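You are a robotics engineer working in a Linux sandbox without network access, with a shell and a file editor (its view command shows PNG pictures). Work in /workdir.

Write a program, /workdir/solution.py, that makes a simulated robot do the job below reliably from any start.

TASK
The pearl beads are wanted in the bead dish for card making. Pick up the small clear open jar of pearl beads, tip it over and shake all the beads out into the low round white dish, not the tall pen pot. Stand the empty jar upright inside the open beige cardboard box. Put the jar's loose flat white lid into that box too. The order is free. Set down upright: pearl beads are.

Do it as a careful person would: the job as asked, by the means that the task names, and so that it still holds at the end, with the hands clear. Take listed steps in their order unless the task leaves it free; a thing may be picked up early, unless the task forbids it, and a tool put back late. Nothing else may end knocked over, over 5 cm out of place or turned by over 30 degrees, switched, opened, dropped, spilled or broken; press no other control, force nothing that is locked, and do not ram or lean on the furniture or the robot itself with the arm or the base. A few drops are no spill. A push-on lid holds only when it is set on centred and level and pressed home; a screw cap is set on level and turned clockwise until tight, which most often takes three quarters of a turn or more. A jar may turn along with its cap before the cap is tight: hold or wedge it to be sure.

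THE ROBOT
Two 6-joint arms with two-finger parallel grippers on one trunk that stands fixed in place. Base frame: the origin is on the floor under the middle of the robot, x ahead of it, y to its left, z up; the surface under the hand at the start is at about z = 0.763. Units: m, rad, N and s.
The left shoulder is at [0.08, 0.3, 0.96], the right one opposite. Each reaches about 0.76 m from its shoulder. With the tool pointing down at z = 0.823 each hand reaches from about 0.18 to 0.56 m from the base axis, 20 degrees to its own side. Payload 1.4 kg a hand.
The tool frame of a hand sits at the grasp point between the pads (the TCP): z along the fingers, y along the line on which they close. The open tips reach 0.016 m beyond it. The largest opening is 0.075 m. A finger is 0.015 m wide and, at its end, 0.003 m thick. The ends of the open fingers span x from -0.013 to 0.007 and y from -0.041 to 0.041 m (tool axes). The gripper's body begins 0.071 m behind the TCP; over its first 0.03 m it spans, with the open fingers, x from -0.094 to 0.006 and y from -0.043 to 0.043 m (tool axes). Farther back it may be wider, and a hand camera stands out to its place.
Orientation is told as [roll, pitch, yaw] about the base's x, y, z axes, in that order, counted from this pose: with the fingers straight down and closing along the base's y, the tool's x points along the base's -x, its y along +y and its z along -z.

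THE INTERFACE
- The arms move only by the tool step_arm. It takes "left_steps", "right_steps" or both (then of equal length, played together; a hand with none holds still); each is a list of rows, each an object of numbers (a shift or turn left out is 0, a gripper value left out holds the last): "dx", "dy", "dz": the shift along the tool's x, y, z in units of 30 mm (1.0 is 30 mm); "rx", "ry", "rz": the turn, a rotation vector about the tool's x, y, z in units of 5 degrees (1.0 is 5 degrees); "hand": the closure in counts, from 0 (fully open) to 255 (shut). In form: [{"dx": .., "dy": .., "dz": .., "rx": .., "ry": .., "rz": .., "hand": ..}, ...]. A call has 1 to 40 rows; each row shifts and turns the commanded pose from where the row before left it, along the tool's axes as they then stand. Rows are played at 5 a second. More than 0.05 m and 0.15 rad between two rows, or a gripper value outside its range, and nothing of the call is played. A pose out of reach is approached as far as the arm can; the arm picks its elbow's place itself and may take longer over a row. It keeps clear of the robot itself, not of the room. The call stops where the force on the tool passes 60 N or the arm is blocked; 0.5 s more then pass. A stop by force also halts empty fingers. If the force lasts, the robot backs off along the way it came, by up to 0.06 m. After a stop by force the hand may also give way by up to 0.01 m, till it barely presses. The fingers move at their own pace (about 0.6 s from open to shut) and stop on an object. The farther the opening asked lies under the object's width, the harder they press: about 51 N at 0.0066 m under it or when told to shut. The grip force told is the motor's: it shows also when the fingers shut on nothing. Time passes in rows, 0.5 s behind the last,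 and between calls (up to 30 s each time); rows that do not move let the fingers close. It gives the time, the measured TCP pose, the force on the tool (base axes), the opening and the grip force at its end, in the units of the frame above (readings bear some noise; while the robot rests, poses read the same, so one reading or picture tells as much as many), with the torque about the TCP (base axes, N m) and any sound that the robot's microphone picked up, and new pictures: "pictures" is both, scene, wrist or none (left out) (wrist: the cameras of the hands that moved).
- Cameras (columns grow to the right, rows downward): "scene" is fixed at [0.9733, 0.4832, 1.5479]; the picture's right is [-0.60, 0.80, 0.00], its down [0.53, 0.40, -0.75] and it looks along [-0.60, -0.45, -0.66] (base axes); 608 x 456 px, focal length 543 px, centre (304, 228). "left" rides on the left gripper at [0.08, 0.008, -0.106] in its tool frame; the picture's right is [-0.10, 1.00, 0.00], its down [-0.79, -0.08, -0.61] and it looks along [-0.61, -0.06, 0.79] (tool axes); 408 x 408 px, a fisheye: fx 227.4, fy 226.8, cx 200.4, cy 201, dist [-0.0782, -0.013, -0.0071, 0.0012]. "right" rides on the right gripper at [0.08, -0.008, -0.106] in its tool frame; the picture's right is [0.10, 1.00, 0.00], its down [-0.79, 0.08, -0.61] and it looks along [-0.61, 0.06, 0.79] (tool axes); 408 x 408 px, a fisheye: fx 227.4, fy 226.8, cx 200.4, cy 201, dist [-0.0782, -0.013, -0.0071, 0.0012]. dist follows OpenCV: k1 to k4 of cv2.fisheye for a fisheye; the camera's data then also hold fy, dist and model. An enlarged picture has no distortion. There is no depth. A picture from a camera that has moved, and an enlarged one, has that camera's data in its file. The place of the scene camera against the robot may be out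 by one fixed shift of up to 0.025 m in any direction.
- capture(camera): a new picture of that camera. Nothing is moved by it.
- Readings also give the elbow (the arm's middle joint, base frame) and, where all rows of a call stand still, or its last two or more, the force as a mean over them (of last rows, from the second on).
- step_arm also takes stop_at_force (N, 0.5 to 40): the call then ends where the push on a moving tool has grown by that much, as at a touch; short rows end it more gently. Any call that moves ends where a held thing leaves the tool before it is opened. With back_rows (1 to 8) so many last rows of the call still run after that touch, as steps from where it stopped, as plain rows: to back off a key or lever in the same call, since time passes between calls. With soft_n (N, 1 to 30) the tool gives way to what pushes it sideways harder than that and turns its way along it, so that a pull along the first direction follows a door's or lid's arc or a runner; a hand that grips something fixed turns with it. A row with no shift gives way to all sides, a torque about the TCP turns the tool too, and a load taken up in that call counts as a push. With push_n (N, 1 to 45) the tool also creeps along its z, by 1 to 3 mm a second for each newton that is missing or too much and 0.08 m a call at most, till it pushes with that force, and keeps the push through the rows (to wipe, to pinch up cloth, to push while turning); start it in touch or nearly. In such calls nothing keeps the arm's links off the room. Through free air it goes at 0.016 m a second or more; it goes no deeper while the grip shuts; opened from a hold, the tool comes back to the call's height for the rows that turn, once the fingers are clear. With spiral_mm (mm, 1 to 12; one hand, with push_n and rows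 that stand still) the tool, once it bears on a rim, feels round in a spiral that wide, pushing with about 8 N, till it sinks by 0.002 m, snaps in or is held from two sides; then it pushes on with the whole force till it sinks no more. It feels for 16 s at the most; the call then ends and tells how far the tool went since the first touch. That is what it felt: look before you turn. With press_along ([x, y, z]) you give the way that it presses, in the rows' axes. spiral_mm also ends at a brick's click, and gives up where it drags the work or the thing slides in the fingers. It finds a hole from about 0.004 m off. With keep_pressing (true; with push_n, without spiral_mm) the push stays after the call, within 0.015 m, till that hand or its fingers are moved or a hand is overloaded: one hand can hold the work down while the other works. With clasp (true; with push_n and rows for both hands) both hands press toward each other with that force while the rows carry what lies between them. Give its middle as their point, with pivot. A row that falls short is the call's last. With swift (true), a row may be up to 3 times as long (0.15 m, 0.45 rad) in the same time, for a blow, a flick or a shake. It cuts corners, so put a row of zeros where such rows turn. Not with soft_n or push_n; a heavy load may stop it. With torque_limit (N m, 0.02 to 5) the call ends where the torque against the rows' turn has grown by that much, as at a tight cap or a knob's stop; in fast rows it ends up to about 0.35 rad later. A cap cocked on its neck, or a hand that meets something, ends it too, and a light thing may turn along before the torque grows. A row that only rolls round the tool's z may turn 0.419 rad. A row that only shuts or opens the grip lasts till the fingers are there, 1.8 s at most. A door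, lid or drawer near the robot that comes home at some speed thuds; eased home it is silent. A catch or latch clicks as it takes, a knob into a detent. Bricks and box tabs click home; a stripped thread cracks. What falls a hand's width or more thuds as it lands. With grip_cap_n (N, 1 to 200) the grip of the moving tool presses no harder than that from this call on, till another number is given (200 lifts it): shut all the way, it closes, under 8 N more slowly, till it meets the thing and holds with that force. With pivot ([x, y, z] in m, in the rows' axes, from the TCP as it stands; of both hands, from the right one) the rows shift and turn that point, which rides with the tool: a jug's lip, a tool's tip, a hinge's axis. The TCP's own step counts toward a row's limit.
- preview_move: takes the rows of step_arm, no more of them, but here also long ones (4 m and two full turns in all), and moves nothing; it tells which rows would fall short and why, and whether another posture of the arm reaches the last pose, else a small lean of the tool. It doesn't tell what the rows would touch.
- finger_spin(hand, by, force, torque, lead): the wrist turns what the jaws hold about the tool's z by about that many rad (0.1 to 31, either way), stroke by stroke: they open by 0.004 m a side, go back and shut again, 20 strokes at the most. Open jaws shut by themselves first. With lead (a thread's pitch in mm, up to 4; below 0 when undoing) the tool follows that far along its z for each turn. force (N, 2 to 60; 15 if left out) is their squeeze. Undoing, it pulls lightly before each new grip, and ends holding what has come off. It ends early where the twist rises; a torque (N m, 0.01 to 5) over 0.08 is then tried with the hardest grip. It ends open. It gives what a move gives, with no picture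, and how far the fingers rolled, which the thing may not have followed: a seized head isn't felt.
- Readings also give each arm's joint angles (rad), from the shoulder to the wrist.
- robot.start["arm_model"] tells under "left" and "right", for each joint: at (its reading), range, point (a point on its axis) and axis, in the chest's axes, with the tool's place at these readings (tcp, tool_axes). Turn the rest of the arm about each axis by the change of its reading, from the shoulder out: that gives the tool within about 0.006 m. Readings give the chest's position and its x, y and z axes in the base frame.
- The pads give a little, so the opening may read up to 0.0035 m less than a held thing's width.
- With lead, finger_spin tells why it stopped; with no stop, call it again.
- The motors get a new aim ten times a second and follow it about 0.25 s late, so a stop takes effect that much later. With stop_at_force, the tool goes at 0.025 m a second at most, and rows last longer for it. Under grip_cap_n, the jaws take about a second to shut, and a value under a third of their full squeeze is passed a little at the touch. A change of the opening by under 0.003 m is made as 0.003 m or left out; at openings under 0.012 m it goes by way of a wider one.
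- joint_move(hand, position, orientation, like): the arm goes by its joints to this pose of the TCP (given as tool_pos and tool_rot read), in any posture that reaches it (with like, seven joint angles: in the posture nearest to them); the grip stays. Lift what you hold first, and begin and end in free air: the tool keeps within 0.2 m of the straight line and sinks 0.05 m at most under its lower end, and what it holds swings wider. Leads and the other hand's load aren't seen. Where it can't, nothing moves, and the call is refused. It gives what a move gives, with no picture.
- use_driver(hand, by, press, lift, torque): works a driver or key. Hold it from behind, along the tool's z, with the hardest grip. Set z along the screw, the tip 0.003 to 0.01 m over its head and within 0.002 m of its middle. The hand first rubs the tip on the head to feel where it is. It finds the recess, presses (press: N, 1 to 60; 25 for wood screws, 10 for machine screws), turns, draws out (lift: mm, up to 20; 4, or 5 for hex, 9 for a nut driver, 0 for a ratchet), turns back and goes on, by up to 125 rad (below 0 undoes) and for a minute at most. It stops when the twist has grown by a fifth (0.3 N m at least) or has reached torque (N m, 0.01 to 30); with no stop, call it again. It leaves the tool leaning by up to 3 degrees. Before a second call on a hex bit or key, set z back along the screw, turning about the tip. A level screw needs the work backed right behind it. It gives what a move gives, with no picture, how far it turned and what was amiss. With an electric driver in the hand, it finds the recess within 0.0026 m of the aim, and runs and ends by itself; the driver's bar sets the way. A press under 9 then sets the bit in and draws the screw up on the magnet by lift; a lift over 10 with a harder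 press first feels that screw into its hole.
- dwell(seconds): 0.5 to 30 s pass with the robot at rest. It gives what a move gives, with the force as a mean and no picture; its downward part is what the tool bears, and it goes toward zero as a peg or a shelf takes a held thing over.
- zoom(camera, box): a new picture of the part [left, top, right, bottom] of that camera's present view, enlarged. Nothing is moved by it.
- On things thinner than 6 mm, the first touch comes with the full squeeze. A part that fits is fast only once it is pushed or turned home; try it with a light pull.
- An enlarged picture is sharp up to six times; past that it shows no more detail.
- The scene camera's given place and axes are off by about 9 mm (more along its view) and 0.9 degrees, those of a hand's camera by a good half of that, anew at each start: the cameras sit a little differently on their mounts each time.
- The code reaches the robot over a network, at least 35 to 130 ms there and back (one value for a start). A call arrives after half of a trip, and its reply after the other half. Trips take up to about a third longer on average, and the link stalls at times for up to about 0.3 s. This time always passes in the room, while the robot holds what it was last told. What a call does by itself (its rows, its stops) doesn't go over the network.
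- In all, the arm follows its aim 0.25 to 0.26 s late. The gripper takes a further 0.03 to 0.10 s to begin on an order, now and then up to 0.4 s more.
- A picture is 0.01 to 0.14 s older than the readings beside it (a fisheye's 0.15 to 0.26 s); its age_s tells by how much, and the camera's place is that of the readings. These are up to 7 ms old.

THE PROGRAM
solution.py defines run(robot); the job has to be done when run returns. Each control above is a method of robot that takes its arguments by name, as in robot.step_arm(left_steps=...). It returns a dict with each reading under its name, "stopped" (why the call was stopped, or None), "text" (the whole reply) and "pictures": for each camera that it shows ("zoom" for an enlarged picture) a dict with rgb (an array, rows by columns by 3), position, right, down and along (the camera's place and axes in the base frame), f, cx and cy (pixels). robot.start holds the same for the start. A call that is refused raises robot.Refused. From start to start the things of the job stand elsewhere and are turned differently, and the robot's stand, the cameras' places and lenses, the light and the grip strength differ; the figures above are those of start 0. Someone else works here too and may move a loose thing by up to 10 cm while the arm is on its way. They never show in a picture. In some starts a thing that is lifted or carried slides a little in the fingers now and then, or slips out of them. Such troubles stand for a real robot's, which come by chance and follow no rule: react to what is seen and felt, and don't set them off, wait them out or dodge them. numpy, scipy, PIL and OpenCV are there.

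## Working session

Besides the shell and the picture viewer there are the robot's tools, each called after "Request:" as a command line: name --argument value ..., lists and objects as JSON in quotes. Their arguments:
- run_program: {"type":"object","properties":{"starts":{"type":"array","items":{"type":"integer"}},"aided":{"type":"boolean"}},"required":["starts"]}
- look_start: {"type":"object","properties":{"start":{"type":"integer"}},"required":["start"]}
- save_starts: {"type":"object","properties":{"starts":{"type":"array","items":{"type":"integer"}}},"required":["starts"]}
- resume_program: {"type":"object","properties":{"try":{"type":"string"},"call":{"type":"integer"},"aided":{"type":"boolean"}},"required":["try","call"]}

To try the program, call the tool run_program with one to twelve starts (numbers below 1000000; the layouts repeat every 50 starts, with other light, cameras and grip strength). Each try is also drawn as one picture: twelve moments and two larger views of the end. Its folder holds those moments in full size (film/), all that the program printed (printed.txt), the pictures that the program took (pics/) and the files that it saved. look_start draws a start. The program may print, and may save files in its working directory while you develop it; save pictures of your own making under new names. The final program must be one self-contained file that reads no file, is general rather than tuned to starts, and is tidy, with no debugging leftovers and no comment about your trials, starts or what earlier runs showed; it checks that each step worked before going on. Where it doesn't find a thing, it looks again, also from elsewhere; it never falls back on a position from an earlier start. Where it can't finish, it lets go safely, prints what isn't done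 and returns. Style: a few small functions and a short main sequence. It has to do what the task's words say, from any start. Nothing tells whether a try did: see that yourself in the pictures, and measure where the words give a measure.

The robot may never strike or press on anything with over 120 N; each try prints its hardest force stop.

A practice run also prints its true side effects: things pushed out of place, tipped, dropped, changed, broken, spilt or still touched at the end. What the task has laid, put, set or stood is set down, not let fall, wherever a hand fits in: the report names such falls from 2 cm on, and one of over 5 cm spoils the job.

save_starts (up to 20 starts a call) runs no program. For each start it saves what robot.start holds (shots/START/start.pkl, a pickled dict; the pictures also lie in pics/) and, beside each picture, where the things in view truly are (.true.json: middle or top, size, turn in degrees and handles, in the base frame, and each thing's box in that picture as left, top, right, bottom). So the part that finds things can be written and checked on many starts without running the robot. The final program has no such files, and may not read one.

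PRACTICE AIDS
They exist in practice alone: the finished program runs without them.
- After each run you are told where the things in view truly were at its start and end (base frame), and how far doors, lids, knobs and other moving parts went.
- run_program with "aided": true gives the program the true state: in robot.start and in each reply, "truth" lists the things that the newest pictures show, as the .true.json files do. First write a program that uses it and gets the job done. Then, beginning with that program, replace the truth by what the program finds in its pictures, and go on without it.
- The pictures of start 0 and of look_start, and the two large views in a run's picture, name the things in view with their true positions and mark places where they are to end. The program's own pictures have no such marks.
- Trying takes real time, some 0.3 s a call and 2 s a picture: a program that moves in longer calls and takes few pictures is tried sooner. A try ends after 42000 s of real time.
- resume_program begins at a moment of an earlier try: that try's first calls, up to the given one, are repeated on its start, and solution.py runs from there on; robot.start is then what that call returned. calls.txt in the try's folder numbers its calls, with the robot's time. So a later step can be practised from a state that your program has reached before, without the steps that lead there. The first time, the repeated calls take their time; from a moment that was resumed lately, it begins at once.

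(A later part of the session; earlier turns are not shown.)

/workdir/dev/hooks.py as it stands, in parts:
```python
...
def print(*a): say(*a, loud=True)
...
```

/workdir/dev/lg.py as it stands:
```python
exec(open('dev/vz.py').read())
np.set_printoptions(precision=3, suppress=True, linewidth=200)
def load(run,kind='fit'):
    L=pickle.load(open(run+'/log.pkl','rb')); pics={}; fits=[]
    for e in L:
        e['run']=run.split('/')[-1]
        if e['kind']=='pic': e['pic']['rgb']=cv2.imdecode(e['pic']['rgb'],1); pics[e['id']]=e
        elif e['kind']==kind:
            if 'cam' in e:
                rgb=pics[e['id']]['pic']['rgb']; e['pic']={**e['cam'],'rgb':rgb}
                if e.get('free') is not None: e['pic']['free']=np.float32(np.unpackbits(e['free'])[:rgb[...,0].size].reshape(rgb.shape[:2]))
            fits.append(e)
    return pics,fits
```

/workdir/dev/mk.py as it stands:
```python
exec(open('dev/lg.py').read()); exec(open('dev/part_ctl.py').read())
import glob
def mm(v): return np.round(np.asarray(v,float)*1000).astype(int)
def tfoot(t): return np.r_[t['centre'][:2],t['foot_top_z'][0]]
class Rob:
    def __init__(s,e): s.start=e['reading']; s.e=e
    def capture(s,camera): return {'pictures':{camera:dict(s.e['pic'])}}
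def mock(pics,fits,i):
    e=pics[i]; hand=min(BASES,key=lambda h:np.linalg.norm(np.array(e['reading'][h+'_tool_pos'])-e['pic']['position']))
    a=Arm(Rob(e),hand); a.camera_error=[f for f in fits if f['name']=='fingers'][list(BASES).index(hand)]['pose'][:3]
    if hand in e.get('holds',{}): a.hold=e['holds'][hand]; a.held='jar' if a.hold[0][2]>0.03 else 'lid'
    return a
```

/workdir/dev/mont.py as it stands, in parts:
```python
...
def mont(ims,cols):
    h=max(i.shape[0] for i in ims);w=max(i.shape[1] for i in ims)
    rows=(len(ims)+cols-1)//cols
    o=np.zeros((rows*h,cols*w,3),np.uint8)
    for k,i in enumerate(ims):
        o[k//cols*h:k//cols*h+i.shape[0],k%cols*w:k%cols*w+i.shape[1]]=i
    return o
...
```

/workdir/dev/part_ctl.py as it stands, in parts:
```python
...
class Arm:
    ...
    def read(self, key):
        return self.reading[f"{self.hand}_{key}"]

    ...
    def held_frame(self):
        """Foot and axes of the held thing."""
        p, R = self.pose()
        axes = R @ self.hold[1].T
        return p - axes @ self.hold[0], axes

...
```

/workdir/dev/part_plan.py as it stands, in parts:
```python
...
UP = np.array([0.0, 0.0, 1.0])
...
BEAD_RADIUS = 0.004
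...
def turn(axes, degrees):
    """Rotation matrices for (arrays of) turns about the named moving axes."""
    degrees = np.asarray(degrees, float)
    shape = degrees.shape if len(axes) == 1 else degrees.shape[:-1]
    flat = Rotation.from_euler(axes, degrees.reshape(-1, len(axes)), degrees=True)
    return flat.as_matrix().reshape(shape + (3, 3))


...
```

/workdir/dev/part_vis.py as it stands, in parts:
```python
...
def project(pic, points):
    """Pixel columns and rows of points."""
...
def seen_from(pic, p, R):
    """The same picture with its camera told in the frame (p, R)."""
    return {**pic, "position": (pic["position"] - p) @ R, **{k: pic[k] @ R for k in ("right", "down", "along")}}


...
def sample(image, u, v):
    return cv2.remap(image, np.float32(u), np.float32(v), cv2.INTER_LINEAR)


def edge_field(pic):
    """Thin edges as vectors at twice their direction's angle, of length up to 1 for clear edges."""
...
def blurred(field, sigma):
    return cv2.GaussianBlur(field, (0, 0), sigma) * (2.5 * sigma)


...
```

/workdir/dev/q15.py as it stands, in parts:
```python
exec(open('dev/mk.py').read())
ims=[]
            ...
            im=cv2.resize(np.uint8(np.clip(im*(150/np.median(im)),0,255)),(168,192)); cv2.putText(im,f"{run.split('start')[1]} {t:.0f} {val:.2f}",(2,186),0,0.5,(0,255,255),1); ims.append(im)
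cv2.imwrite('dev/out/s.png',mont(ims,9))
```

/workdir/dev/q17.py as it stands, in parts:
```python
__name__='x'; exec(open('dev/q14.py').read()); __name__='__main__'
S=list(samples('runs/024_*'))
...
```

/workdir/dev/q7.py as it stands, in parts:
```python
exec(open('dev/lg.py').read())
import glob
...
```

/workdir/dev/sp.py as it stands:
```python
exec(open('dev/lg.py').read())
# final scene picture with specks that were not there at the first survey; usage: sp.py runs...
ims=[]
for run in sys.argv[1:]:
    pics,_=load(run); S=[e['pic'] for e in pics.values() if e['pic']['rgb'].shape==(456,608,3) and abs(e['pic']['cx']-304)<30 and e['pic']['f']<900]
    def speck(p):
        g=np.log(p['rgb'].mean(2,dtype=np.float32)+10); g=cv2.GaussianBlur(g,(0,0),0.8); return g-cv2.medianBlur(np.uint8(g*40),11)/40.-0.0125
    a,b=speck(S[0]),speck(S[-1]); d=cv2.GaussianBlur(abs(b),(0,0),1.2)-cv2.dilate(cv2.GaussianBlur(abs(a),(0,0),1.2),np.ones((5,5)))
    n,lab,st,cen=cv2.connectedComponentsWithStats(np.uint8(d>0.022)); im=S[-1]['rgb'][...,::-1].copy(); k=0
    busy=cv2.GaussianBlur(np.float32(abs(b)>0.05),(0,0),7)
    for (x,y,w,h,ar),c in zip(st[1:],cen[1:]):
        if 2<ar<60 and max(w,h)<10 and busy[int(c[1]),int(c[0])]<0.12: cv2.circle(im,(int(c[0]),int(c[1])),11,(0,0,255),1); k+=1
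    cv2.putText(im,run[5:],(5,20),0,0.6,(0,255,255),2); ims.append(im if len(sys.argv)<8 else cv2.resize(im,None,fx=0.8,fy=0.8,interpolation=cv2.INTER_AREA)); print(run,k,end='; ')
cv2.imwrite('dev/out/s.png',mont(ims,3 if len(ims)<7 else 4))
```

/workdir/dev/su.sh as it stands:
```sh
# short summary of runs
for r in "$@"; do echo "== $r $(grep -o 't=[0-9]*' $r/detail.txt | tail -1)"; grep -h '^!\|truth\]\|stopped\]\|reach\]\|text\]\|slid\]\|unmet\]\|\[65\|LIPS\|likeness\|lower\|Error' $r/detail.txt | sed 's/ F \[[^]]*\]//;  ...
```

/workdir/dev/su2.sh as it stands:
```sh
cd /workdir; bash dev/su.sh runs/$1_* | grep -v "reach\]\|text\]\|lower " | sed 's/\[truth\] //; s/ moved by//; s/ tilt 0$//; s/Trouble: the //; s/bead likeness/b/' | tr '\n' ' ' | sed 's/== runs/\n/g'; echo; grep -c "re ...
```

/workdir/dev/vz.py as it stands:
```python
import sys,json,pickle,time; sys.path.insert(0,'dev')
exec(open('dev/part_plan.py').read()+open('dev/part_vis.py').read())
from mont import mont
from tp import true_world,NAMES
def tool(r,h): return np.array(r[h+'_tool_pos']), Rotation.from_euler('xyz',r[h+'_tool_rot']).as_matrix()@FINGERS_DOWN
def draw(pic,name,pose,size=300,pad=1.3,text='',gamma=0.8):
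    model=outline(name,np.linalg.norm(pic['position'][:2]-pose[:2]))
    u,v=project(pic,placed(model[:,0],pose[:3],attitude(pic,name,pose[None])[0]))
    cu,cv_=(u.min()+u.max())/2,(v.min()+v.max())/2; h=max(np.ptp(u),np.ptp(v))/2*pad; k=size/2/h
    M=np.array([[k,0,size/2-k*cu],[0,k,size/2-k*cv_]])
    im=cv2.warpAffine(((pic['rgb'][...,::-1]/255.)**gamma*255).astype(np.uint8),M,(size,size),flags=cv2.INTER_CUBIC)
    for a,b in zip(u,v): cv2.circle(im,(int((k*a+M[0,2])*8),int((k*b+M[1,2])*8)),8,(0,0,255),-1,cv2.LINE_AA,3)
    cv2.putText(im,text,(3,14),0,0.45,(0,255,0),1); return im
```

Request:
run_program --starts '[174,176,182,186,187,188,189,111,116,123,159,180]' --aided true

```text
start 174: the program ran to its end; ended at 244 s after 164 calls; force stops 0; side effects: none; picture: runs/027_start174/film.png
truly, at the start (base frame, m): pearl beads jar middle [0.454, -0.005, 0.787], turned -36.0 degrees; bead dish middle [0.531, 0.373, 0.777], turned -25.0 degrees; jar lid middle [0.437, 0.122, 0.76], turned -85.0 degrees; card box middle [0.661, -0.126, 0.784], turned -99.0 degrees; cover of the winter card middle [0.707, 0.328, 0.758], turned to -0.0 degrees (shut 0.0, open 170.0); craft mat middle [0.757, 0.353, 0.756], turned -85.0 degrees; paper sheet middle [0.614, 0.596, 0.756], its own corners [[0.582, 0.72, 0.755], [0.487, 0.617, 0.755], [0.647, 0.472, 0.758], [0.741, 0.575, 0.758]], 100% lying open; gift tag middle [0.75, 0.175, 0.764], turned -118.0 degrees; paper sheet middle [0.617, 0.601, 0.756], its own corners [[0.581, 0.724, 0.755], [0.489, 0.619, 0.755], [0.652, 0.477, 0.758], [0.744, 0.582, 0.758]], 100% lying open; gift tag middle [0.741, 0.488, 0.767], turned -71.0 degrees; press cover plate middle [0.824, -0.333, 0.797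], turned to 0.0 degrees (shut 0.0, open 108.0); press bed middle [0.827, -0.331, 0.789], slid to 0.0 (shut 0.0, open 0.25)
truly, at the end (base frame, m): pearl beads jar middle [0.593, -0.131, 0.791], turned -86.0 degrees; bead dish middle [0.531, 0.373, 0.777], turned -25.0 degrees; card box top [0.659, -0.127, 0.756], turned -98.0 degrees; jar lid middle [0.659, -0.113, 0.764], turned -104.0 degrees; card box middle [0.659, -0.127, 0.784], turned -98.0 degrees
truly, parts that move: cover of the winter card turns from 0 (shut) to 170 (open) degrees: -0 at the start, -0 to -0 on the way, -0 at the end; press cover plate turns from 0 (shut) to 108 (open) degrees: 0 at the start, 0 to 0 on the way, 0 at the end; press bed slides from 0 (shut) to 250 (open) mm: 0 at the start, 0 to 0 on the way, 0 at the end; press crank turns from 0 (shut) to 1800 (open) degrees: 0 at the start, 0 to 0 on the way, 0 at the end; roller bearings slides from 0 (shut) to 3 (open) mm: -0 at the start, -0 to -0 on the way, -0 at the end; press roller turns from 0 (shut) to 360 (open) degrees: -0 at the start, -0 to -0 on the way, -0 at the end; floating hinge of the press cover slides from 0 (shut) to 1 (open) mm: -0.3 at the start, -0.3 to -0.3 on the way, -0.3 at the end

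start 176: the program ran to its end; ended at 247 s after 163 calls; force stops 0; side effects: none; picture: runs/027_start176/film.png
truly, at the start (base frame, m): pearl beads jar middle [0.568, 0.025, 0.782], turned 91.0 degrees; bead dish middle [0.564, 0.35, 0.772], turned -90.0 degrees; card box top [0.681, -0.157, 0.75], turned -59.0 degrees; jar lid middle [0.499, 0.102, 0.755], turned -94.0 degrees; card box middle [0.681, -0.157, 0.779], turned -59.0 degrees; cover of the winter card middle [0.799, 0.261, 0.753], turned to -0.0 degrees (shut 0.0, open 170.0); press cover plate middle [0.806, -0.41, 0.791], turned to 0.0 degrees (shut 0.0, open 108.0); press bed middle [0.809, -0.409, 0.784], slid to 0.0 (shut 0.0, open 0.25); paper sheet middle [0.752, 0.541, 0.751], its own corners [[0.74, 0.669, 0.749], [0.63, 0.582, 0.749], [0.764, 0.413, 0.752], [0.874, 0.499, 0.752]], 100% lying open
truly, at the end (base frame, m): pearl beads jar middle [0.707, -0.164, 0.786], turned 30.0 degrees; bead dish middle [0.564, 0.35, 0.772], turned -90.0 degrees; card box top [0.681, -0.157, 0.75], turned -59.0 degrees; jar lid middle [0.636, -0.193, 0.759], turned -113.0 degrees; card box middle [0.681, -0.157, 0.779], turned -59.0 degrees
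truly, parts that move: cover of the winter card turns from 0 (shut) to 170 (open) degrees: -0 at the start, -0 to -0 on the way, -0 at the end; press cover plate turns from 0 (shut) to 108 (open) degrees: 0 at the start, 0 to 0 on the way, 0 at the end; press bed slides from 0 (shut) to 250 (open) mm: 0 at the start, 0 to 0 on the way, 0 at the end; press crank turns from 0 (shut) to 1800 (open) degrees: 0 at the start, 0 to 0 on the way, 0 at the end; press roller turns from 0 (shut) to 360 (open) degrees: -0 at the start, -0 to -0 on the way, -0 at the end; floating hinge of the press cover slides from 0 (shut) to 1 (open) mm: -0.3 at the start, -0.3 to -0.3 on the way, -0.3 at the end; roller bearings slides from 0 (shut) to 3 (open) mm: -0 at the start, -0 to -0 on the way, -0 at the end

start 182: the program ran to its end; ended at 235 s after 155 calls; force stops 0; side effects: none; picture: runs/027_start182/film.png
truly, at the start (base frame, m): pearl beads jar middle [0.61, -0.029, 0.791], turned 56.0 degrees; bead dish middle [0.628, 0.2, 0.781], turned -120.0 degrees; card box top [0.708, -0.186, 0.76], turned 90.0 degrees; jar lid middle [0.513, 0.088, 0.764], turned -94.0 degrees; card box middle [0.708, -0.186, 0.788], turned 90.0 degrees; cover of the winter card middle [0.812, 0.247, 0.762], turned to -0.0 degrees (shut 0.0, open 170.0); press cover plate middle [0.82, -0.424, 0.801], turned to 0.0 degrees (shut 0.0, open 108.0)
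truly, at the end (base frame, m): pearl beads jar middle [0.736, -0.175, 0.795], turned 18.0 degrees; bead dish middle [0.628, 0.2, 0.781], turned -120.0 degrees; card box top [0.708, -0.186, 0.76], turned 90.0 degrees; jar lid middle [0.662, -0.187, 0.768], turned -136.0 degrees; card box middle [0.708, -0.186, 0.788], turned 90.0 degrees
truly, parts that move: cover of the winter card turns from 0 (shut) to 170 (open) degrees: -0 at the start, -0 to -0 on the way, -0 at the end; press cover plate turns from 0 (shut) to 108 (open) degrees: 0 at the start, 0 to 0 on the way, 0 at the end; press bed slides from 0 (shut) to 250 (open) mm: 0 at the start, 0 to 0 on the way, 0 at the end; press crank turns from 0 (shut) to 1800 (open) degrees: 0 at the start, 0 to 0 on the way, 0 at the end; roller bearings slides from 0 (shut) to 3 (open) mm: -0 at the start, -0 to -0 on the way, -0 at the end; press roller turns from 0 (shut) to 360 (open) degrees: -0 at the start, -0 to -0 on the way, -0 at the end; floating hinge of the press cover slides from 0 (shut) to 1 (open) mm: -0.3 at the start, -0.3 to -0.3 on the way, -0.3 at the end

start 186: the program ran to its end; ended at 327 s after 206 calls; force stops 0; side effects: none; picture: runs/027_start186/film.png
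truly, at the start (base frame, m): pearl beads jar middle [0.703, -0.009, 0.794], turned 40.0 degrees; bead dish middle [0.42, 0.255, 0.784], turned -113.0 degrees; card box top [0.48, -0.193, 0.762], turned 30.0 degrees; jar lid middle [0.447, 0.121, 0.767], turned -92.0 degrees; card box middle [0.48, -0.193, 0.791], turned 30.0 degrees; cover of the winter card middle [0.74, 0.291, 0.764], turned to -0.0 degrees (shut 0.0, open 170.0); press cover plate middle [0.771, -0.38, 0.803], turned to 0.0 degrees (shut 0.0, open 108.0); press bed middle [0.774, -0.379, 0.795], slid to 0.0 (shut 0.0, open 0.25); paper sheet middle [0.683, 0.568, 0.762], its own corners [[0.667, 0.696, 0.761], [0.56, 0.606, 0.761], [0.7, 0.441, 0.764], [0.806, 0.531, 0.764]], 100% lying open; gift tag middle [0.763, 0.134, 0.77], turned -126.0 degrees; craft mat middle [0.793, 0.309, 0.762], turned -92.0 degrees; paper sheet middle [0.686, 0.573, 0.763], its own corners [[0.667, 0.7, 0.761], [0.563, 0.607, 0.761], [0.705, 0.446, 0.764], [0.81, 0.538, 0.764]], 100% lying open; gift tag middle [0.795, 0.445, 0.773], turned -78.0 degrees
truly, at the end (base frame, m): pearl beads jar middle [0.458, -0.15, 0.798], turned -65.0 degrees; bead dish middle [0.42, 0.255, 0.784], turned -113.0 degrees; card box top [0.48, -0.193, 0.762], turned 30.0 degrees; jar lid middle [0.494, -0.216, 0.771], turned -117.0 degrees; card box middle [0.48, -0.193, 0.791], turned 30.0 degrees
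truly, parts that move: cover of the winter card turns from 0 (shut) to 170 (open) degrees: -0 at the start, -0 to -0 on the way, -0 at the end; press cover plate turns from 0 (shut) to 108 (open) degrees: 0 at the start, 0 to 0 on the way, 0 at the end; press bed slides from 0 (shut) to 250 (open) mm: 0 at the start, 0 to 0 on the way, 0 at the end; press crank turns from 0 (shut) to 1800 (open) degrees: 0 at the start, 0 to 0 on the way, 0 at the end; roller bearings slides from 0 (shut) to 3 (open) mm: -0 at the start, -0 to -0 on the way, -0 at the end; press roller turns from 0 (shut) to 360 (open) degrees: -0 at the start, -0 to -0 on the way, -0 at the end
#54 Trouble: no safe grip on the jar

start 187: the program ran to its end; ended at 291 s after 206 calls; force stops 0; side effects: none; picture: runs/027_start187/film.png
truly, at the start (base frame, m): pearl beads jar middle [0.424, 0.011, 0.801], turned 23.0 degrees; bead dish middle [0.513, 0.264, 0.791], turned -49.0 degrees; card box top [0.635, -0.052, 0.77], turned -86.0 degrees; jar lid middle [0.408, 0.187, 0.774], turned -83.0 degrees; card box middle [0.635, -0.052, 0.798], turned -86.0 degrees; cover of the winter card middle [0.672, 0.399, 0.772], turned to -0.0 degrees (shut 0.0, open 170.0); gift tag middle [0.719, 0.247, 0.778], turned -117.0 degrees; craft mat middle [0.722, 0.425, 0.77], turned -83.0 degrees; gift tag middle [0.703, 0.559, 0.78], turned -70.0 degrees; press cover plate middle [0.804, -0.259, 0.811], turned to 0.0 degrees (shut 0.0, open 108.0); gift tag middle [0.796, 0.284, 0.779], turned -124.0 degrees; paper sheet middle [0.575, 0.665, 0.77], its own corners [[0.539, 0.788, 0.768], [0.447, 0.683, 0.768], [0.61, 0.541, 0.771], [0.702, 0.646, 0.771]], 100% lying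 open; press bed middle [0.806, -0.258, 0.803], slid to 0.0 (shut 0.0, open 0.25); paper sheet middle [0.577, 0.67, 0.77], its own corners [[0.539, 0.792, 0.769], [0.449, 0.685, 0.769], [0.615, 0.547, 0.772], [0.704, 0.654, 0.772]], 100% lying open; gift tag middle [0.815, 0.352, 0.784], turned -119.0 degrees; gift tag middle [0.786, 0.498, 0.778], turned -63.0 degrees
truly, at the end (base frame, m): pearl beads jar middle [0.579, -0.07, 0.805], turned -17.0 degrees; bead dish middle [0.514, 0.264, 0.791], turned -49.0 degrees; card box top [0.636, -0.052, 0.77], turned -86.0 degrees; jar lid middle [0.637, -0.031, 0.778], turned -80.0 degrees; card box middle [0.636, -0.052, 0.798], turned -86.0 degrees
truly, parts that move: cover of the winter card turns from 0 (shut) to 170 (open) degrees: -0 at the start, -0 to -0 on the way, -0 at the end; press cover plate turns from 0 (shut) to 108 (open) degrees: 0 at the start, 0 to 0 on the way, 0 at the end; press bed slides from 0 (shut) to 250 (open) mm: 0 at the start, 0 to 0 on the way, 0 at the end; press crank turns from 0 (shut) to 1800 (open) degrees: 0 at the start, 0 to 0 on the way, 0 at the end; press roller turns from 0 (shut) to 360 (open) degrees: -0 at the start, -0 to -0 on the way, -0 at the end; roller bearings slides from 0 (shut) to 3 (open) mm: -0 at the start, -0 to -0 on the way, -0 at the end; floating hinge of the press cover slides from 0 (shut) to 1 (open) mm: -0.3 at the start, -0.3 to -0.3 on the way, -0.3 at the end
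#17 Trouble: the lid stands elsewhere
#154 Trouble: no safe grip on the jar

start 188: the program ran to its end; ended at 240 s after 164 calls; force stops 0; side effects: none; picture: runs/027_start188/film.png
truly, at the start (base frame, m): pearl beads jar middle [0.603, -0.066, 0.799], turned -111.0 degrees; bead dish middle [0.585, 0.222, 0.789], turned -12.0 degrees; card box top [0.569, -0.289, 0.768], turned 141.0 degrees; jar lid middle [0.465, 0.075, 0.772], turned -88.0 degrees; card box middle [0.569, -0.289, 0.796], turned 141.0 degrees; cover of the winter card middle [0.746, 0.266, 0.77], turned to -0.0 degrees (shut 0.0, open 170.0); paper sheet middle [0.668, 0.538, 0.768], its own corners [[0.643, 0.664, 0.767], [0.543, 0.566, 0.767], [0.694, 0.412, 0.77], [0.794, 0.51, 0.77]], 100% lying open; paper sheet middle [0.671, 0.543, 0.768], its own corners [[0.643, 0.668, 0.767], [0.545, 0.568, 0.767], [0.699, 0.417, 0.77], [0.797, 0.517, 0.77]], 100% lying open; craft mat middle [0.797, 0.288, 0.768], turned -88.0 degrees; gift tag middle [0.789, 0.423, 0.779], turned -74.0 degrees; gift tag middle [0.78, 0.11, 0.776], turned -122.0 degrees; press cover plate middle [0.826, -0.401, 0.809], turned to 0.0 degrees (shut 0.0, open 108.0)
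truly, at the end (base frame, m): pearl beads jar middle [0.534, -0.336, 0.803], turned -98.0 degrees; bead dish middle [0.585, 0.222, 0.789], turned -12.0 degrees; card box top [0.569, -0.289, 0.768], turned 141.0 degrees; jar lid middle [0.585, -0.268, 0.776], turned -152.0 degrees; card box middle [0.569, -0.289, 0.796], turned 141.0 degrees
truly, parts that move: cover of the winter card turns from 0 (shut) to 170 (open) degrees: -0 at the start, -0 to -0 on the way, -0 at the end; press cover plate turns from 0 (shut) to 108 (open) degrees: 0 at the start, 0 to 0 on the way, 0 at the end; press bed slides from 0 (shut) to 250 (open) mm: 0 at the start, 0 to 0 on the way, 0 at the end; press crank turns from 0 (shut) to 1800 (open) degrees: 0 at the start, 0 to 0 on the way, 0 at the end; roller bearings slides from 0 (shut) to 3 (open) mm: -0 at the start, -0 to -0 on the way, -0 at the end; press roller turns from 0 (shut) to 360 (open) degrees: -0 at the start, -0 to -0 on the way, -0 at the end; floating hinge of the press cover slides from 0 (shut) to 1 (open) mm: -0.3 at the start, -0.3 to -0.3 on the way, -0.3 at the end

start 189: the program ran to its end; ended at 306 s after 198 calls; force stops 0; side effects: none; picture: runs/027_start189/film.png
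truly, at the start (base frame, m): pearl beads jar middle [0.674, -0.06, 0.787], turned 21.0 degrees; bead dish middle [0.579, 0.155, 0.777], turned -101.0 degrees; card box top [0.42, -0.217, 0.756], turned -169.0 degrees; jar lid middle [0.465, 0.064, 0.76], turned -96.0 degrees; card box middle [0.42, -0.217, 0.784], turned -169.0 degrees; press cover plate middle [0.75, -0.46, 0.797], turned to 0.0 degrees (shut 0.0, open 108.0); press bed middle [0.752, -0.459, 0.789], slid to 0.0 (shut 0.0, open 0.25); cover of the winter card middle [0.77, 0.211, 0.758], turned to -0.0 degrees (shut 0.0, open 170.0); paper sheet middle [0.735, 0.492, 0.756], its own corners [[0.729, 0.62, 0.755], [0.615, 0.538, 0.755], [0.741, 0.363, 0.758], [0.855, 0.445, 0.758]], 100% lying open; paper sheet middle [0.738, 0.496, 0.756], its own corners [[0.729, 0.624, 0.755], [0.618, 0.54, 0.755], [0.748, 0.368, 0.758], [0.859, 0.452, 0.758]], 100% lying open
truly, at the end (base frame, m): pearl beads jar middle [0.404, -0.159, 0.791], turned 98.0 degrees; bead dish middle [0.579, 0.155, 0.777], turned -101.0 degrees; card box top [0.419, -0.218, 0.756], turned -170.0 degrees; jar lid middle [0.417, -0.239, 0.764], turned -128.0 degrees; card box middle [0.419, -0.218, 0.784], turned -170.0 degrees
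truly, parts that move: press cover plate turns from 0 (shut) to 108 (open) degrees: 0 at the start, 0 to 0 on the way, 0 at the end; press bed slides from 0 (shut) to 250 (open) mm: 0 at the start, 0 to 0 on the way, 0 at the end; cover of the winter card turns from 0 (shut) to 170 (open) degrees: -0 at the start, -0 to -0 on the way, -0 at the end; press crank turns from 0 (shut) to 1800 (open) degrees: 0 at the start, 0 to 0 on the way, 0 at the end

start 111: the program ran to its end; ended at 198 s after 130 calls; force stops 0; side effects: none; picture: runs/027_start111/film.png
truly, at the start (base frame, m): pearl beads jar middle [0.524, 0.076, 0.794], turned -162.0 degrees; bead dish middle [0.474, 0.389, 0.784], turned 166.0 degrees; card box top [0.582, -0.11, 0.763], turned 157.0 degrees; jar lid middle [0.486, 0.196, 0.767], turned -83.0 degrees; card box middle [0.582, -0.11, 0.791], turned 157.0 degrees; cover of the winter card middle [0.75, 0.409, 0.765], turned to -0.0 degrees (shut 0.0, open 170.0); gift tag middle [0.797, 0.257, 0.771], turned -117.0 degrees; craft mat middle [0.799, 0.435, 0.763], turned -83.0 degrees
truly, at the end (base frame, m): pearl beads jar middle [0.573, -0.16, 0.798], turned 177.0 degrees; bead dish middle [0.474, 0.389, 0.784], turned 166.0 degrees; card box top [0.583, -0.11, 0.763], turned 157.0 degrees; jar lid middle [0.617, -0.094, 0.771], turned -134.0 degrees; card box middle [0.583, -0.11, 0.791], turned 157.0 degrees
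truly, parts that move: cover of the winter card turns from 0 (shut) to 170 (open) degrees: -0 at the start, -0 to -0 on the way, -0 at the end; press cover plate turns from 0 (shut) to 108 (open) degrees: 0 at the start, 0 to 0 on the way, 0 at the end; press bed slides from 0 (shut) to 250 (open) mm: 0 at the start, 0 to 0 on the way, 0 at the end; press crank turns from 0 (shut) to 1800 (open) degrees: 0 at the start, 0 to 0 on the way, 0 at the end; press roller turns from 0 (shut) to 360 (open) degrees: -0 at the start, -0 to -0 on the way, -0 at the end; roller bearings slides from 0 (shut) to 3 (open) mm: -0 at the start, -0 to -0 on the way, -0 at the end

start 116: the program ran to its end; ended at 233 s after 164 calls; force stops 0; side effects: none; picture: runs/027_start116/film.png
truly, at the start (base frame, m): pearl beads jar middle [0.553, 0.089, 0.788], turned 119.0 degrees; bead dish middle [0.428, 0.285, 0.778], turned 148.0 degrees; card box top [0.627, -0.122, 0.757], turned -130.0 degrees; jar lid middle [0.463, 0.092, 0.761], turned -89.0 degrees; card box middle [0.627, -0.122, 0.785], turned -130.0 degrees; cover of the winter card middle [0.745, 0.279, 0.759], turned to -0.0 degrees (shut 0.0, open 170.0); paper sheet middle [0.672, 0.552, 0.757], its own corners [[0.648, 0.679, 0.756], [0.547, 0.582, 0.756], [0.696, 0.426, 0.759], [0.797, 0.523, 0.759]], 100% lying open; paper sheet middle [0.674, 0.557, 0.757], its own corners [[0.648, 0.683, 0.756], [0.549, 0.584, 0.756], [0.701, 0.431, 0.759], [0.8, 0.53, 0.759]], 100% lying open; craft mat middle [0.797, 0.3, 0.757], turned -89.0 degrees; gift tag middle [0.79, 0.436, 0.768], turned -75.0 degrees; gift tag middle [0.778, 0.123, 0.765], turned -122.0 degrees; press cover plate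 middle [0.818, -0.388, 0.798], turned to 0.0 degrees (shut 0.0, open 108.0); press bed middle [0.82, -0.387, 0.79], slid to 0.0 (shut 0.0, open 0.25)
truly, at the end (base frame, m): pearl beads jar middle [0.686, -0.135, 0.792], turned 103.0 degrees; bead dish middle [0.428, 0.285, 0.778], turned 148.0 degrees; card box top [0.627, -0.122, 0.757], turned -130.0 degrees; jar lid middle [0.609, -0.109, 0.765], turned -67.0 degrees; card box middle [0.627, -0.122, 0.785], turned -130.0 degrees
truly, parts that move: cover of the winter card turns from 0 (shut) to 170 (open) degrees: -0 at the start, -0 to -0 on the way, -0 at the end; press cover plate turns from 0 (shut) to 108 (open) degrees: 0 at the start, 0 to 0 on the way, 0 at the end; press bed slides from 0 (shut) to 250 (open) mm: 0 at the start, 0 to 0 on the way, 0 at the end; press crank turns from 0 (shut) to 1800 (open) degrees: 0 at the start, 0 to 0 on the way, 0 at the end; roller bearings slides from 0 (shut) to 3 (open) mm: -0 at the start, -0 to -0 on the way, -0 at the end; press roller turns from 0 (shut) to 360 (open) degrees: -0 at the start, -0 to -0 on the way, -0 at the end; floating hinge of the press cover slides from 0 (shut) to 1 (open) mm: -0.3 at the start, -0.3 to -0.3 on the way, -0.3 at the end

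start 123: the program ran to its end; ended at 229 s after 155 calls; force stops 0; side effects: none; picture: runs/027_start123/film.png
truly, at the start (base frame, m): pearl beads jar middle [0.64, 0.075, 0.791], turned -44.0 degrees; bead dish middle [0.526, 0.316, 0.781], turned 66.0 degrees; card box top [0.594, -0.162, 0.76], turned 123.0 degrees; jar lid middle [0.509, 0.111, 0.764], turned -92.0 degrees; card box middle [0.594, -0.162, 0.788], turned 123.0 degrees; cover of the winter card middle [0.803, 0.281, 0.762], turned to -0.0 degrees (shut 0.0, open 170.0)
truly, at the end (base frame, m): pearl beads jar middle [0.55, -0.196, 0.795], turned -53.0 degrees; bead dish middle [0.526, 0.316, 0.781], turned 66.0 degrees; card box top [0.594, -0.162, 0.76], turned 123.0 degrees; jar lid middle [0.629, -0.172, 0.768], turned -164.0 degrees; card box middle [0.594, -0.162, 0.788], turned 123.0 degrees
truly, parts that move: cover of the winter card turns from 0 (shut) to 170 (open) degrees: -0 at the start, -0 to -0 on the way, -0 at the end; press cover plate turns from 0 (shut) to 108 (open) degrees: 0 at the start, 0 to 0 on the way, 0 at the end; press bed slides from 0 (shut) to 250 (open) mm: 0 at the start, 0 to 0 on the way, 0 at the end; press crank turns from 0 (shut) to 1800 (open) degrees: 0 at the start, 0 to 0 on the way, 0 at the end; press roller turns from 0 (shut) to 360 (open) degrees: -0 at the start, -0 to -0 on the way, -0 at the end; floating hinge of the press cover slides from 0 (shut) to 1 (open) mm: -0.3 at the start, -0.3 to -0.3 on the way, -0.3 at the end

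start 159: the program ran to its end; ended at 288 s after 186 calls; force stops 0; side effects: none; picture: runs/027_start159/film.png
truly, at the start (base frame, m): pearl beads jar middle [0.614, 0.075, 0.795], turned 4.0 degrees; bead dish middle [0.482, 0.387, 0.785], turned 61.0 degrees; card box top [0.621, -0.114, 0.763], turned -92.0 degrees; jar lid middle [0.441, 0.153, 0.768], turned -88.0 degrees; card box middle [0.621, -0.114, 0.792], turned -92.0 degrees; cover of the winter card middle [0.721, 0.344, 0.765], turned to -0.0 degrees (shut 0.0, open 170.0); gift tag middle [0.756, 0.189, 0.772], turned -122.0 degrees; craft mat middle [0.773, 0.366, 0.763], turned -88.0 degrees; press cover plate middle [0.802, -0.322, 0.804], turned to 0.0 degrees (shut 0.0, open 108.0); paper sheet middle [0.644, 0.617, 0.764], its own corners [[0.618, 0.743, 0.762], [0.518, 0.645, 0.762], [0.669, 0.491, 0.765], [0.769, 0.589, 0.765]], 100% lying open; press bed middle [0.804, -0.321, 0.796], slid to 0.0 (shut 0.0, open 0.25); paper sheet middle [0.646, 0.621, 0.764], its own corners [[0.618, 0.747, 0.762], [0.52, 0.647, 0.762], [0.675, 0.496, 0.765], [0.772, 0.596, 0.765]], 100% lying open; gift tag middle [0.764, 0.502, 0.774], turned -74.0 degrees
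truly, at the end (base frame, m): pearl beads jar middle [0.701, -0.117, 0.799], turned -35.0 degrees; bead dish middle [0.482, 0.387, 0.785], turned 61.0 degrees; card box top [0.627, -0.114, 0.763], turned -93.0 degrees; jar lid middle [0.609, -0.099, 0.772], turned -106.0 degrees; card box middle [0.627, -0.114, 0.792], turned -93.0 degrees
truly, parts that move: cover of the winter card turns from 0 (shut) to 170 (open) degrees: -0 at the start, -0 to -0 on the way, -0 at the end; press cover plate turns from 0 (shut) to 108 (open) degrees: 0 at the start, 0 to 0 on the way, 0 at the end; press bed slides from 0 (shut) to 250 (open) mm: 0 at the start, 0 to 0 on the way, 0 at the end; press crank turns from 0 (shut) to 1800 (open) degrees: 0 at the start, 0 to 0 on the way, 0 at the end; press roller turns from 0 (shut) to 360 (open) degrees: -0 at the start, -0 to -0 on the way, -0 at the end; floating hinge of the press cover slides from 0 (shut) to 1 (open) mm: -0.3 at the start, -0.3 to -0.3 on the way, -0.3 at the end; roller bearings slides from 0 (shut) to 3 (open) mm: -0 at the start, -0 to -0 on the way, -0 at the end
#23 Trouble: the fingers missed the lid

start 180: the program ran to its end; ended at 256 s after 168 calls; force stops 0; side effects: none; picture: runs/027_start180/film.png
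truly, at the start (base frame, m): pearl beads jar middle [0.635, 0.069, 0.798], turned -54.0 degrees; bead dish middle [0.596, 0.189, 0.788], turned -101.0 degrees; card box top [0.6, -0.277, 0.766], turned -139.0 degrees; jar lid middle [0.498, 0.08, 0.771], turned -89.0 degrees; card box middle [0.6, -0.277, 0.795], turned -139.0 degrees; cover of the winter card middle [0.781, 0.266, 0.768], turned to -0.0 degrees (shut 0.0, open 170.0); paper sheet middle [0.708, 0.54, 0.766], its own corners [[0.685, 0.666, 0.765], [0.583, 0.57, 0.765], [0.732, 0.414, 0.768], [0.833, 0.51, 0.768]], 100% lying open; paper sheet middle [0.711, 0.545, 0.767], its own corners [[0.685, 0.67, 0.765], [0.586, 0.572, 0.765], [0.738, 0.419, 0.768], [0.837, 0.517, 0.768]], 100% lying open
truly, at the end (base frame, m): pearl beads jar middle [0.559, -0.236, 0.802], turned -151.0 degrees; bead dish middle [0.596, 0.189, 0.788], turned -101.0 degrees; card box top [0.601, -0.277, 0.766], turned -139.0 degrees; jar lid middle [0.625, -0.292, 0.775], turned -106.0 degrees; card box middle [0.601, -0.277, 0.795], turned -139.0 degrees
truly, parts that move: cover of the winter card turns from 0 (shut) to 170 (open) degrees: -0 at the start, -0 to -0 on the way, -0 at the end; press cover plate turns from 0 (shut) to 108 (open) degrees: 0 at the start, 0 to 0 on the way, 0 at the end; press bed slides from 0 (shut) to 250 (open) mm: 0 at the start, 0 to 0 on the way, 0 at the end; press crank turns from 0 (shut) to 1800 (open) degrees: 0 at the start, 0 to 0 on the way, 0 at the end; press roller turns from 0 (shut) to 360 (open) degrees: -0 at the start, -0 to -0 on the way, -0 at the end; roller bearings slides from 0 (shut) to 3 (open) mm: -0 at the start, -0 to -0 on the way, -0 at the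 end
```

```bash
cd /workdir && bash dev/su2.sh 027; echo; for r in runs/027_*; do echo -n "${r##*start}: "; grep "keep_aim<" $r/detail.txt | sed 's/.*dish //; s/\] \[.*/]/; s/ d=//; s/, /,/g' | tr '\n' ' '; echo; done
cat > dev/bd.py <<'E'
exec(open('dev/lg.py').read())
ims=[]
for run in sys.argv[1:]:
    _,B=load(run,'bead')
    for b in B:
        im=b['pic']['rgb'][90:300,40:368,::-1]
        im=cv2.resize(np.uint8(np.clip(im*(140/np.median(im)),0,255)),(219,140),interpolation=cv2.INTER_AREA); cv2.putText(im,f"{run.split('start')[1]} {b['value']:.2f}",(2,14),0,0.5,(0,0,255),1); ims.append(im)
cv2.imwrite('dev/out/s.png',mont(ims,6))
E
python dev/bd.py runs/027_*
```

```text
/027_start111 t=183 #45 lid [0,0,-3] #105 b 0.81 #109 b 0.19 #110 LIPS [(102,-19,1,15),(117,-20,1,26),(128,-17,-1,41)] #119 jar [-2,-2,-3] 
/027_start116 t=225 #104 b 0.25 #108 b 0.27 #109 LIPS [(98,-16,7,25),(114,-13,11,36),(129,-6,16,56)] #118 jar [6,-1,-3] #153 jar [2,1,-2] 
/027_start123 t=221 #37 lid [-5,-5,0] #96 b 0.18 #100 b 0.16 #101 LIPS [(98,-22,-3,12),(113,-23,-5,20),(129,-21,-6,43)] #108 jar [1,-2,-2] #144 jar [-3,2,0] 
/027_start159 t=279 ! #23 fingers missed the lid #124 b 0.8 #128 b 0.23 #129 LIPS [(98,-20,7,22),(112,-18,7,33),(128,-13,11,56)] #137 jar [3,0,-1] #174 lid [3,1,0] #174 box [4,1,0] 
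/027_start174 t=235 #22 lid [2,3,1] #101 b 0.27 #105 b 0.29 #106 LIPS [(99,-19,8,26),(114,-20,10,34),(129,-13,15,57)] #114 jar [2,0,-3] #153 jar [-3,-4,0] 
/027_start176 t=237 #101 b 0.14 #105 b 0.14 #106 LIPS [(100,-21,-3,18),(115,-20,0,25),(130,-16,-1,47)] #152 jar [-2,-3,0] 
/027_start180 t=246 #101 b 0.71 #105 b 0.12 #106 LIPS [(98,-17,-3,20),(114,-17,-6,32),(129,-9,-7,63)] 
/027_start182 t=227 #97 b 0.5 #101 b 0.51 #102 LIPS [(100,-24,-6,28),(116,-25,-8,45),(130,-21,-9,80)] #144 jar [2,-2,-2] 
/027_start186 t=317 ! #54 Trouble: no safe grip on the jar #143 b 0.25 #147 b 0.23 #148 LIPS [(97,-21,1,15),(116,-22,6,35),(132,-16,6,47)] #157 jar [1,-2,-2] 
/027_start187 t=282 ! #17 lid stands elsewhere #62 lid [-5,2,0] #126 b 0.66 #130 b 0.54 #131 LIPS [(102,-20,17,25),(117,-23,17,37),(128,-18,17,47)] #140 jar [2,0,-3] ! #154 Trouble: no safe grip on the jar #195 jar [-3,-4,0] 
/027_start188 t=232 #100 b 0.46 #104 b 0.45 #105 LIPS [(97,-20,4,21),(113,-19,4,32),(128,-15,6,57)] 
/027_start189 t=297 #24 lid [-2,2,1] #74 jar [-1,2,-2] #135 b 0.73 #139 b 0.83 #143 b 0.23 #144 LIPS [(102,-25,-5,17),(116,-26,-2,36),(127,-22,-3,52)] #152 jar [-1,-3,-3] #179 [slid] jar [-3,0,-20] tilt 0.0 #187 jar [-2,5,-4] 
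runs/027_start123/detail.txt:2 l 4/4/4; j 7/4/6; l 3/4/1; j 14/-1/5; j 6/4/3; l 2/4/2; j -2/0/4; j 3/4/2; l 4/4/2; j 5/-1/3; j 7/4/4; l 0/4/2; j 8/-1/5; j 2/4/3; l 0/4/2; j 1/-1/3; j 3/4/3; l 1/4/0; j 9/-1/1; j 1/3/3; l 1/4/3; j -7/0/1; j 4/3/4; l 1/4/0; j 0/0/2; j -5/-1/4; j 3/4/1; l 4/4/3; j 6/-1/5; j 0/4/1; l 1/4/1; j 8/0/2; j 6/4/2; l 3/4/0; j 2/0/4; j -2/-1/5; j 7/3/8; 
111: 0.34[-18,2,1] 0.35[-9,-1,-3] 0.30[-9,1,4] 0.27[11,-8,5] 0.24[6,-2,4] 
116: 0.40[-1,4,-2] 0.37[-3,6,1] 0.38[-5,1,-1] 0.31[-3,1,3] 0.31[-2,-2,-4] 
123: 0.41[-5,4,1] 0.42[-3,-1,-3] 0.33[-2,1,2] 0.29[-1,-2,0] 0.26[-1,-1,0] 
159: 0.42[-1,4,-3] 0.34[-1,5,8] 0.32[-3,1,-4] 0.30[-1,1,4] 0.30[-4,-2,2] 
174: 0.38[4,2,-1] 0.35[2,1,0] 0.34[0,2,5] 0.34[1,0,3] 0.24[5,7,-5] 
176: 0.32[4,3,-1] 0.35[2,2,-1] 0.27[3,2,-2] 0.25[2,2,0] 0.26[1,1,-2] 
180: 0.27[1,-6,-2] 0.31[0,-3,-1] 0.31[3,-2,-5] 0.27[2,0,-3] 0.28[2,0,-6] 
182: 0.44[0,5,-3] 0.45[2,2,-2] 0.41[1,1,-1] 0.38[2,1,0] 0.34[-2,2,3] 
186: 0.45[4,0,-2] 0.42[4,0,0] 0.33[3,0,1] 0.37[-1,-1,6] 0.35[1,0,1] 
187: 0.31[11,4,6] 0.30[8,2,4] 0.31[8,-3,-8] 0.29[1,-1,3] 0.26[2,-4,-1] 
188: 0.40[0,1,-1] 0.35[-3,1,1] 0.30[1,0,-3] 0.25[1,-1,-3] 0.28[-2,-2,-2] 
189: 0.36[-8,5,-3] 0.35[-11,7,-2] 0.34[-6,2,0] 0.27[-5,1,1] 0.26[-3,-2,-1] 
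```

View /workdir/dev/out/s.png

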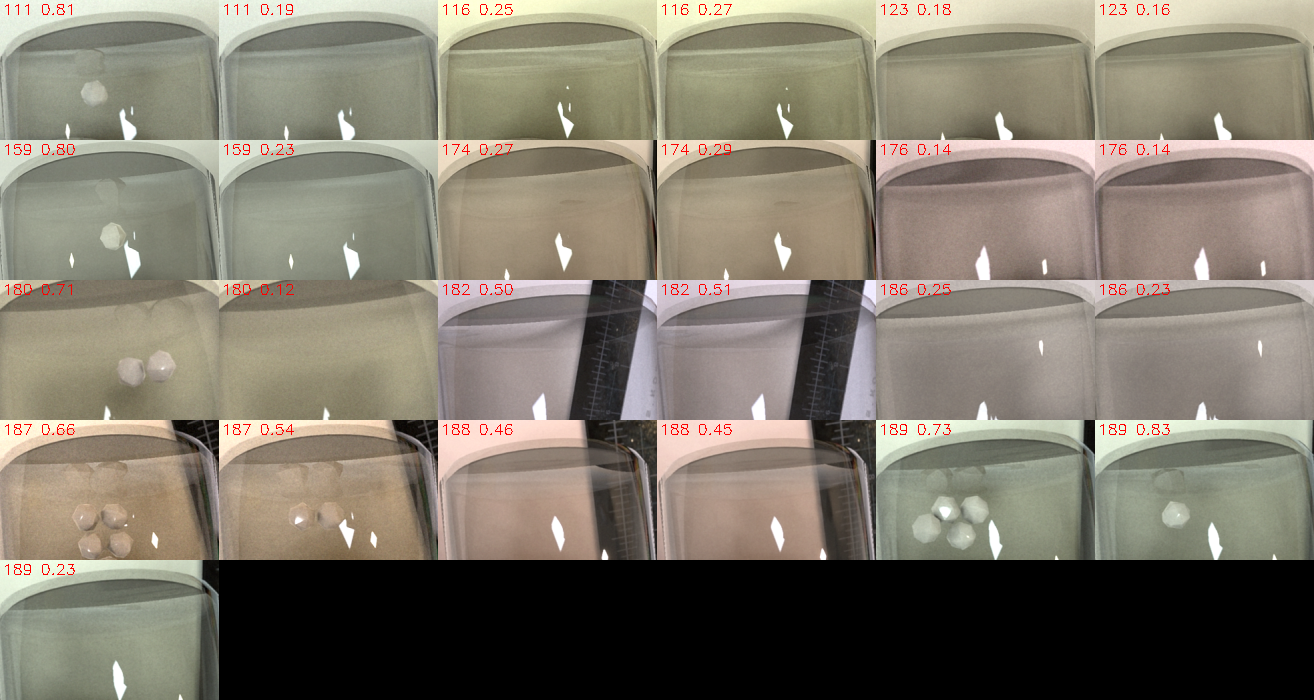

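```bash
cd /workdir && cat > dev/q16.py <<'E'
exec(open('dev/mk.py').read())
POS={('027_start111',0),('027_start159',0),('027_start180',0),('027_start187',0),('027_start187',1),('027_start189',0),('027_start189',1)}
def data(pattern):
    for run in sorted(glob.glob(pattern)):
        pics,fits=load(run); _,B=load(run,'bead')
        for k,b in enumerate(B):
            a=mock(pics,fits,b['id']); f,ax=a.held_frame(); low=np.degrees(np.arctan2(-ax[2,1],-ax[2,0]))
            yield run[5:],k,seen_from(b['pic'],np.zeros(3),turn('Z',low))
def score(pic,half=25,pre=0,sig=1.5,ks=(0.9,1.0),n=24):
    centres=np.array([r*turn("Z",a)[:,0]+z*UP for r in np.arange(0.019,0.0255,0.001) for a in np.arange(-half,half+1,1.0) for z in np.arange(0.005,0.0115,0.0005)])
    u,v=project(pic,centres[:,None]); radius=pic["f"]*BEAD_RADIUS/np.linalg.norm(centres-pic["position"],axis=1)[:,None]
    a=np.linspace(0,2*np.pi,n,endpoint=False)
    if pre: pic={**pic,'rgb':cv2.GaussianBlur(np.float32(pic['rgb']),(0,0),pre)}
    field=blurred(edge_field(pic),sig)
    e=np.array([sample(field,u+k*radius*np.cos(a),v+k*radius*np.sin(a)) for k in ks])
    m=np.minimum(e[...,0]*np.cos(2*a)+e[...,1]*np.sin(2*a),1).max(0).mean(1); c=centres[m.argmax()]
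    return m.max(),np.degrees(np.arctan2(c[1],c[0])),np.hypot(*c[:2]),c[2]
if __name__=='__main__':
    D=list(data('runs/027_*'))
    print([np.round(score(p,50),3) for r,k,p in D if (r,k) in POS])
    for kw in [dict(),dict(pre=1),dict(pre=1.6),dict(pre=1,ks=(0.95,)),dict(pre=1,ks=(0.95,),sig=2.2),dict(pre=1,ks=(0.85,0.95,1.05)),dict(pre=1,ks=(0.9,),sig=2.2),dict(pre=1,ks=(1,),sig=2.2)]:
        S=[(score(p,**kw)[0],(r,k) in POS) for r,k,p in D]
        print(kw,'pos',np.round(sorted(s for s,t in S if t),2),'neg',np.round(sorted(s for s,t in S if not t)[-6:],2))
E
python dev/q16.py
```

```text
[array([ 0.818, -6.   ,  0.019,  0.007]), array([0.805, 9.   , 0.019, 0.008]), array([ 0.721, -9.   ,  0.02 ,  0.007]), array([ 0.657, -8.   ,  0.021,  0.007]), array([  0.535, -11.   ,   0.02 ,   0.007]), array([  0.728, -16.   ,   0.019,   0.006]), array([ 0.821, -5.   ,  0.019,  0.008])]
{} pos [0.53 0.66 0.72 0.73 0.81 0.82 0.82] neg [0.19 0.2  0.2  0.21 0.21 0.21]
{'pre': 1} pos [0.54 0.63 0.7  0.72 0.79 0.81 0.82] neg [0.18 0.19 0.19 0.19 0.21 0.21]
{'pre': 1.6} pos [0.5  0.63 0.66 0.71 0.73 0.81 0.83] neg [0.16 0.17 0.17 0.18 0.18 0.2 ]
{'pre': 1, 'ks': (0.95,)} pos [0.43 0.54 0.6  0.62 0.66 0.67 0.77] neg [0.14 0.15 0.15 0.16 0.17 0.17]
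{'pre': 1, 'ks': (0.95,), 'sig': 2.2} pos [0.52 0.62 0.71 0.71 0.81 0.83 0.86] neg [0.15 0.16 0.17 0.17 0.19 0.19]
{'pre': 1, 'ks': (0.85, 0.95, 1.05)} pos [0.62 0.66 0.77 0.79 0.84 0.85 0.88] neg [0.2  0.21 0.22 0.22 0.23 0.24]
{'pre': 1, 'ks': (0.9,), 'sig': 2.2} pos [0.54 0.61 0.69 0.69 0.72 0.73 0.82] neg [0.14 0.15 0.16 0.16 0.17 0.18]
{'pre': 1, 'ks': (1,), 'sig': 2.2} pos [0.49 0.63 0.74 0.77 0.87 0.87 0.89] neg [0.15 0.15 0.16 0.16 0.19 0.19]
```

```bash
cd /workdir && python dev/sp.py runs/027_start{111,159,180,187,189,182}; echo; grep -n "#17 \|#2[0-3] \|#1[4-9] " runs/027_start159/detail.txt | cut -c1-140; echo; grep "#15[0-9] \|#14[0-9] " runs/027_start187/detail.txt | cut -c1-140; echo; grep "#5[0-9] \|plan_" runs/027_start186/detail.txt | cut -c1-140
```

```text
runs/027_start111 2; runs/027_start159 6; runs/027_start180 0; runs/027_start187 10; runs/027_start189 2; runs/027_start182 5; 
8:  #14 sight<home_in<pick lid 0.80 d=[14, 17, -6] [ 0.  -1.8 -1.4] off [7, -4, -8]
9:  #17 sight<home_in<pick lid 0.77 d=[3, 2, 3] [ 0.  -1.6 -1.1] off [6, 3, -4]
10:  #19 sight<home_in<pick lid 0.89 d=[6, 4, 10] [ 0.  -4.9  0.8] off [12, 9, 6]
11:  #23 t=31.6 fingers right 0 w=0.0 F=[-2.5, -2.2, 0.3]
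12:! #23 Trouble: the fingers missed the lid

  #140 [truth] jar moved by [2, 0, -3] tilt 0
  #140 t=195.8 fingers left 0.069 w=0.0696 F=[-0.2, -1.3, 3.3]
  #143 t=201.2 fingers left 0.075 w=0.0751 F=[-0.5, 1.5, -2.5]
  #144 sight<home_in<put jar 0.77 d=[5, -8, 0] [ 0.  -4.9 -0.7] off [1, -15, 15]
  #148 close_up<survey<look_around dish 0.50 d=[5, -1, 7] [0. 0. 0.] off [-19, -5, 19]
  #149 close_up<survey<look_around dish 0.44 d=[9, 5, 11] [0. 0. 0.] off [-28, -6, 11]
  #150 close_up<survey<look_around dish 0.43 d=[7, 5, 3] [0. 0. 0.] off [-31, -6, 2]
  #151 close_up<survey<look_around jar 0.73 d=[9, 4, 9] [0. 0. 0.] off [-26, -7, 15]
  #151 plan_grip ['jar'] 7 right 4
  #154 sight<home_in<pick jar 0.71 d=[-4, 22, 1] [0.  1.1 0.1] off [-2, 16, 9]
! #154 Trouble: no safe grip on the jar
  #156 t=220.4 fingers left 0.075 w=0.0751 F=[-2.7, -0.9, -1.3]
  #158 t=222.4 fingers right 0.075 w=0.0751 F=[-4.9, -6.8, -2.5]

  #11 plan_grip ['lid'] 20 right 3
  #27 plan_put ['right', 'lid'] 21 [ 0.496 -0.217  0.763] 22.765477708832275
  #30 plan_put ['right', 'lid'] 21 [ 0.496 -0.215  0.761] 23.044095597110182
  #50 close_up<survey<look_around dish 0.80 d=[2, -1, 3] [0. 0. 0.] off [19, -12, 12]
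  #51 close_up<survey<look_around jar 0.69 d=[5, 0, 4] [0. 0. 0.] off [15, -10, 2]
  #51 plan_grip ['jar'] 3 left 9
  #54 sight<home_in<pick jar 0.76 d=[-1, -2, -8] [0.  2.5 1.7] off [6, 2, -10]
! #54 Trouble: no safe grip on the jar
  #56 t=84.5 fingers left 0.075 w=0.0749 F=[-5.8, 3.5, -0.1]
  #58 t=86.5 fingers right 0.075 w=0.0749 F=[2.9, -0.8, 1.4]
  #63 plan_grip ['jar'] 3 right 9
  #79 plan_put ['right', 'jar'] 5 [0.662 0.012 0.762] 27.427897502165294
  #79 plan_put ['right', 'jar'] 5 [0.662 0.012 0.762] 27.427897502165294
  #95 plan_grip ['jar'] 16 left 8
  #148 plan_put ['left', 'jar'] 15 [0.446 0.117 0.76 ] -25.336987736070903
  #166 plan_grip ['jar'] 14 right 3
  #183 plan_put ['right', 'jar'] 15 [ 0.455 -0.15   0.764] -51.14689311192116
  #186 plan_put ['right', 'jar'] 15 [ 0.458 -0.15   0.761] -63.34591975701941
```

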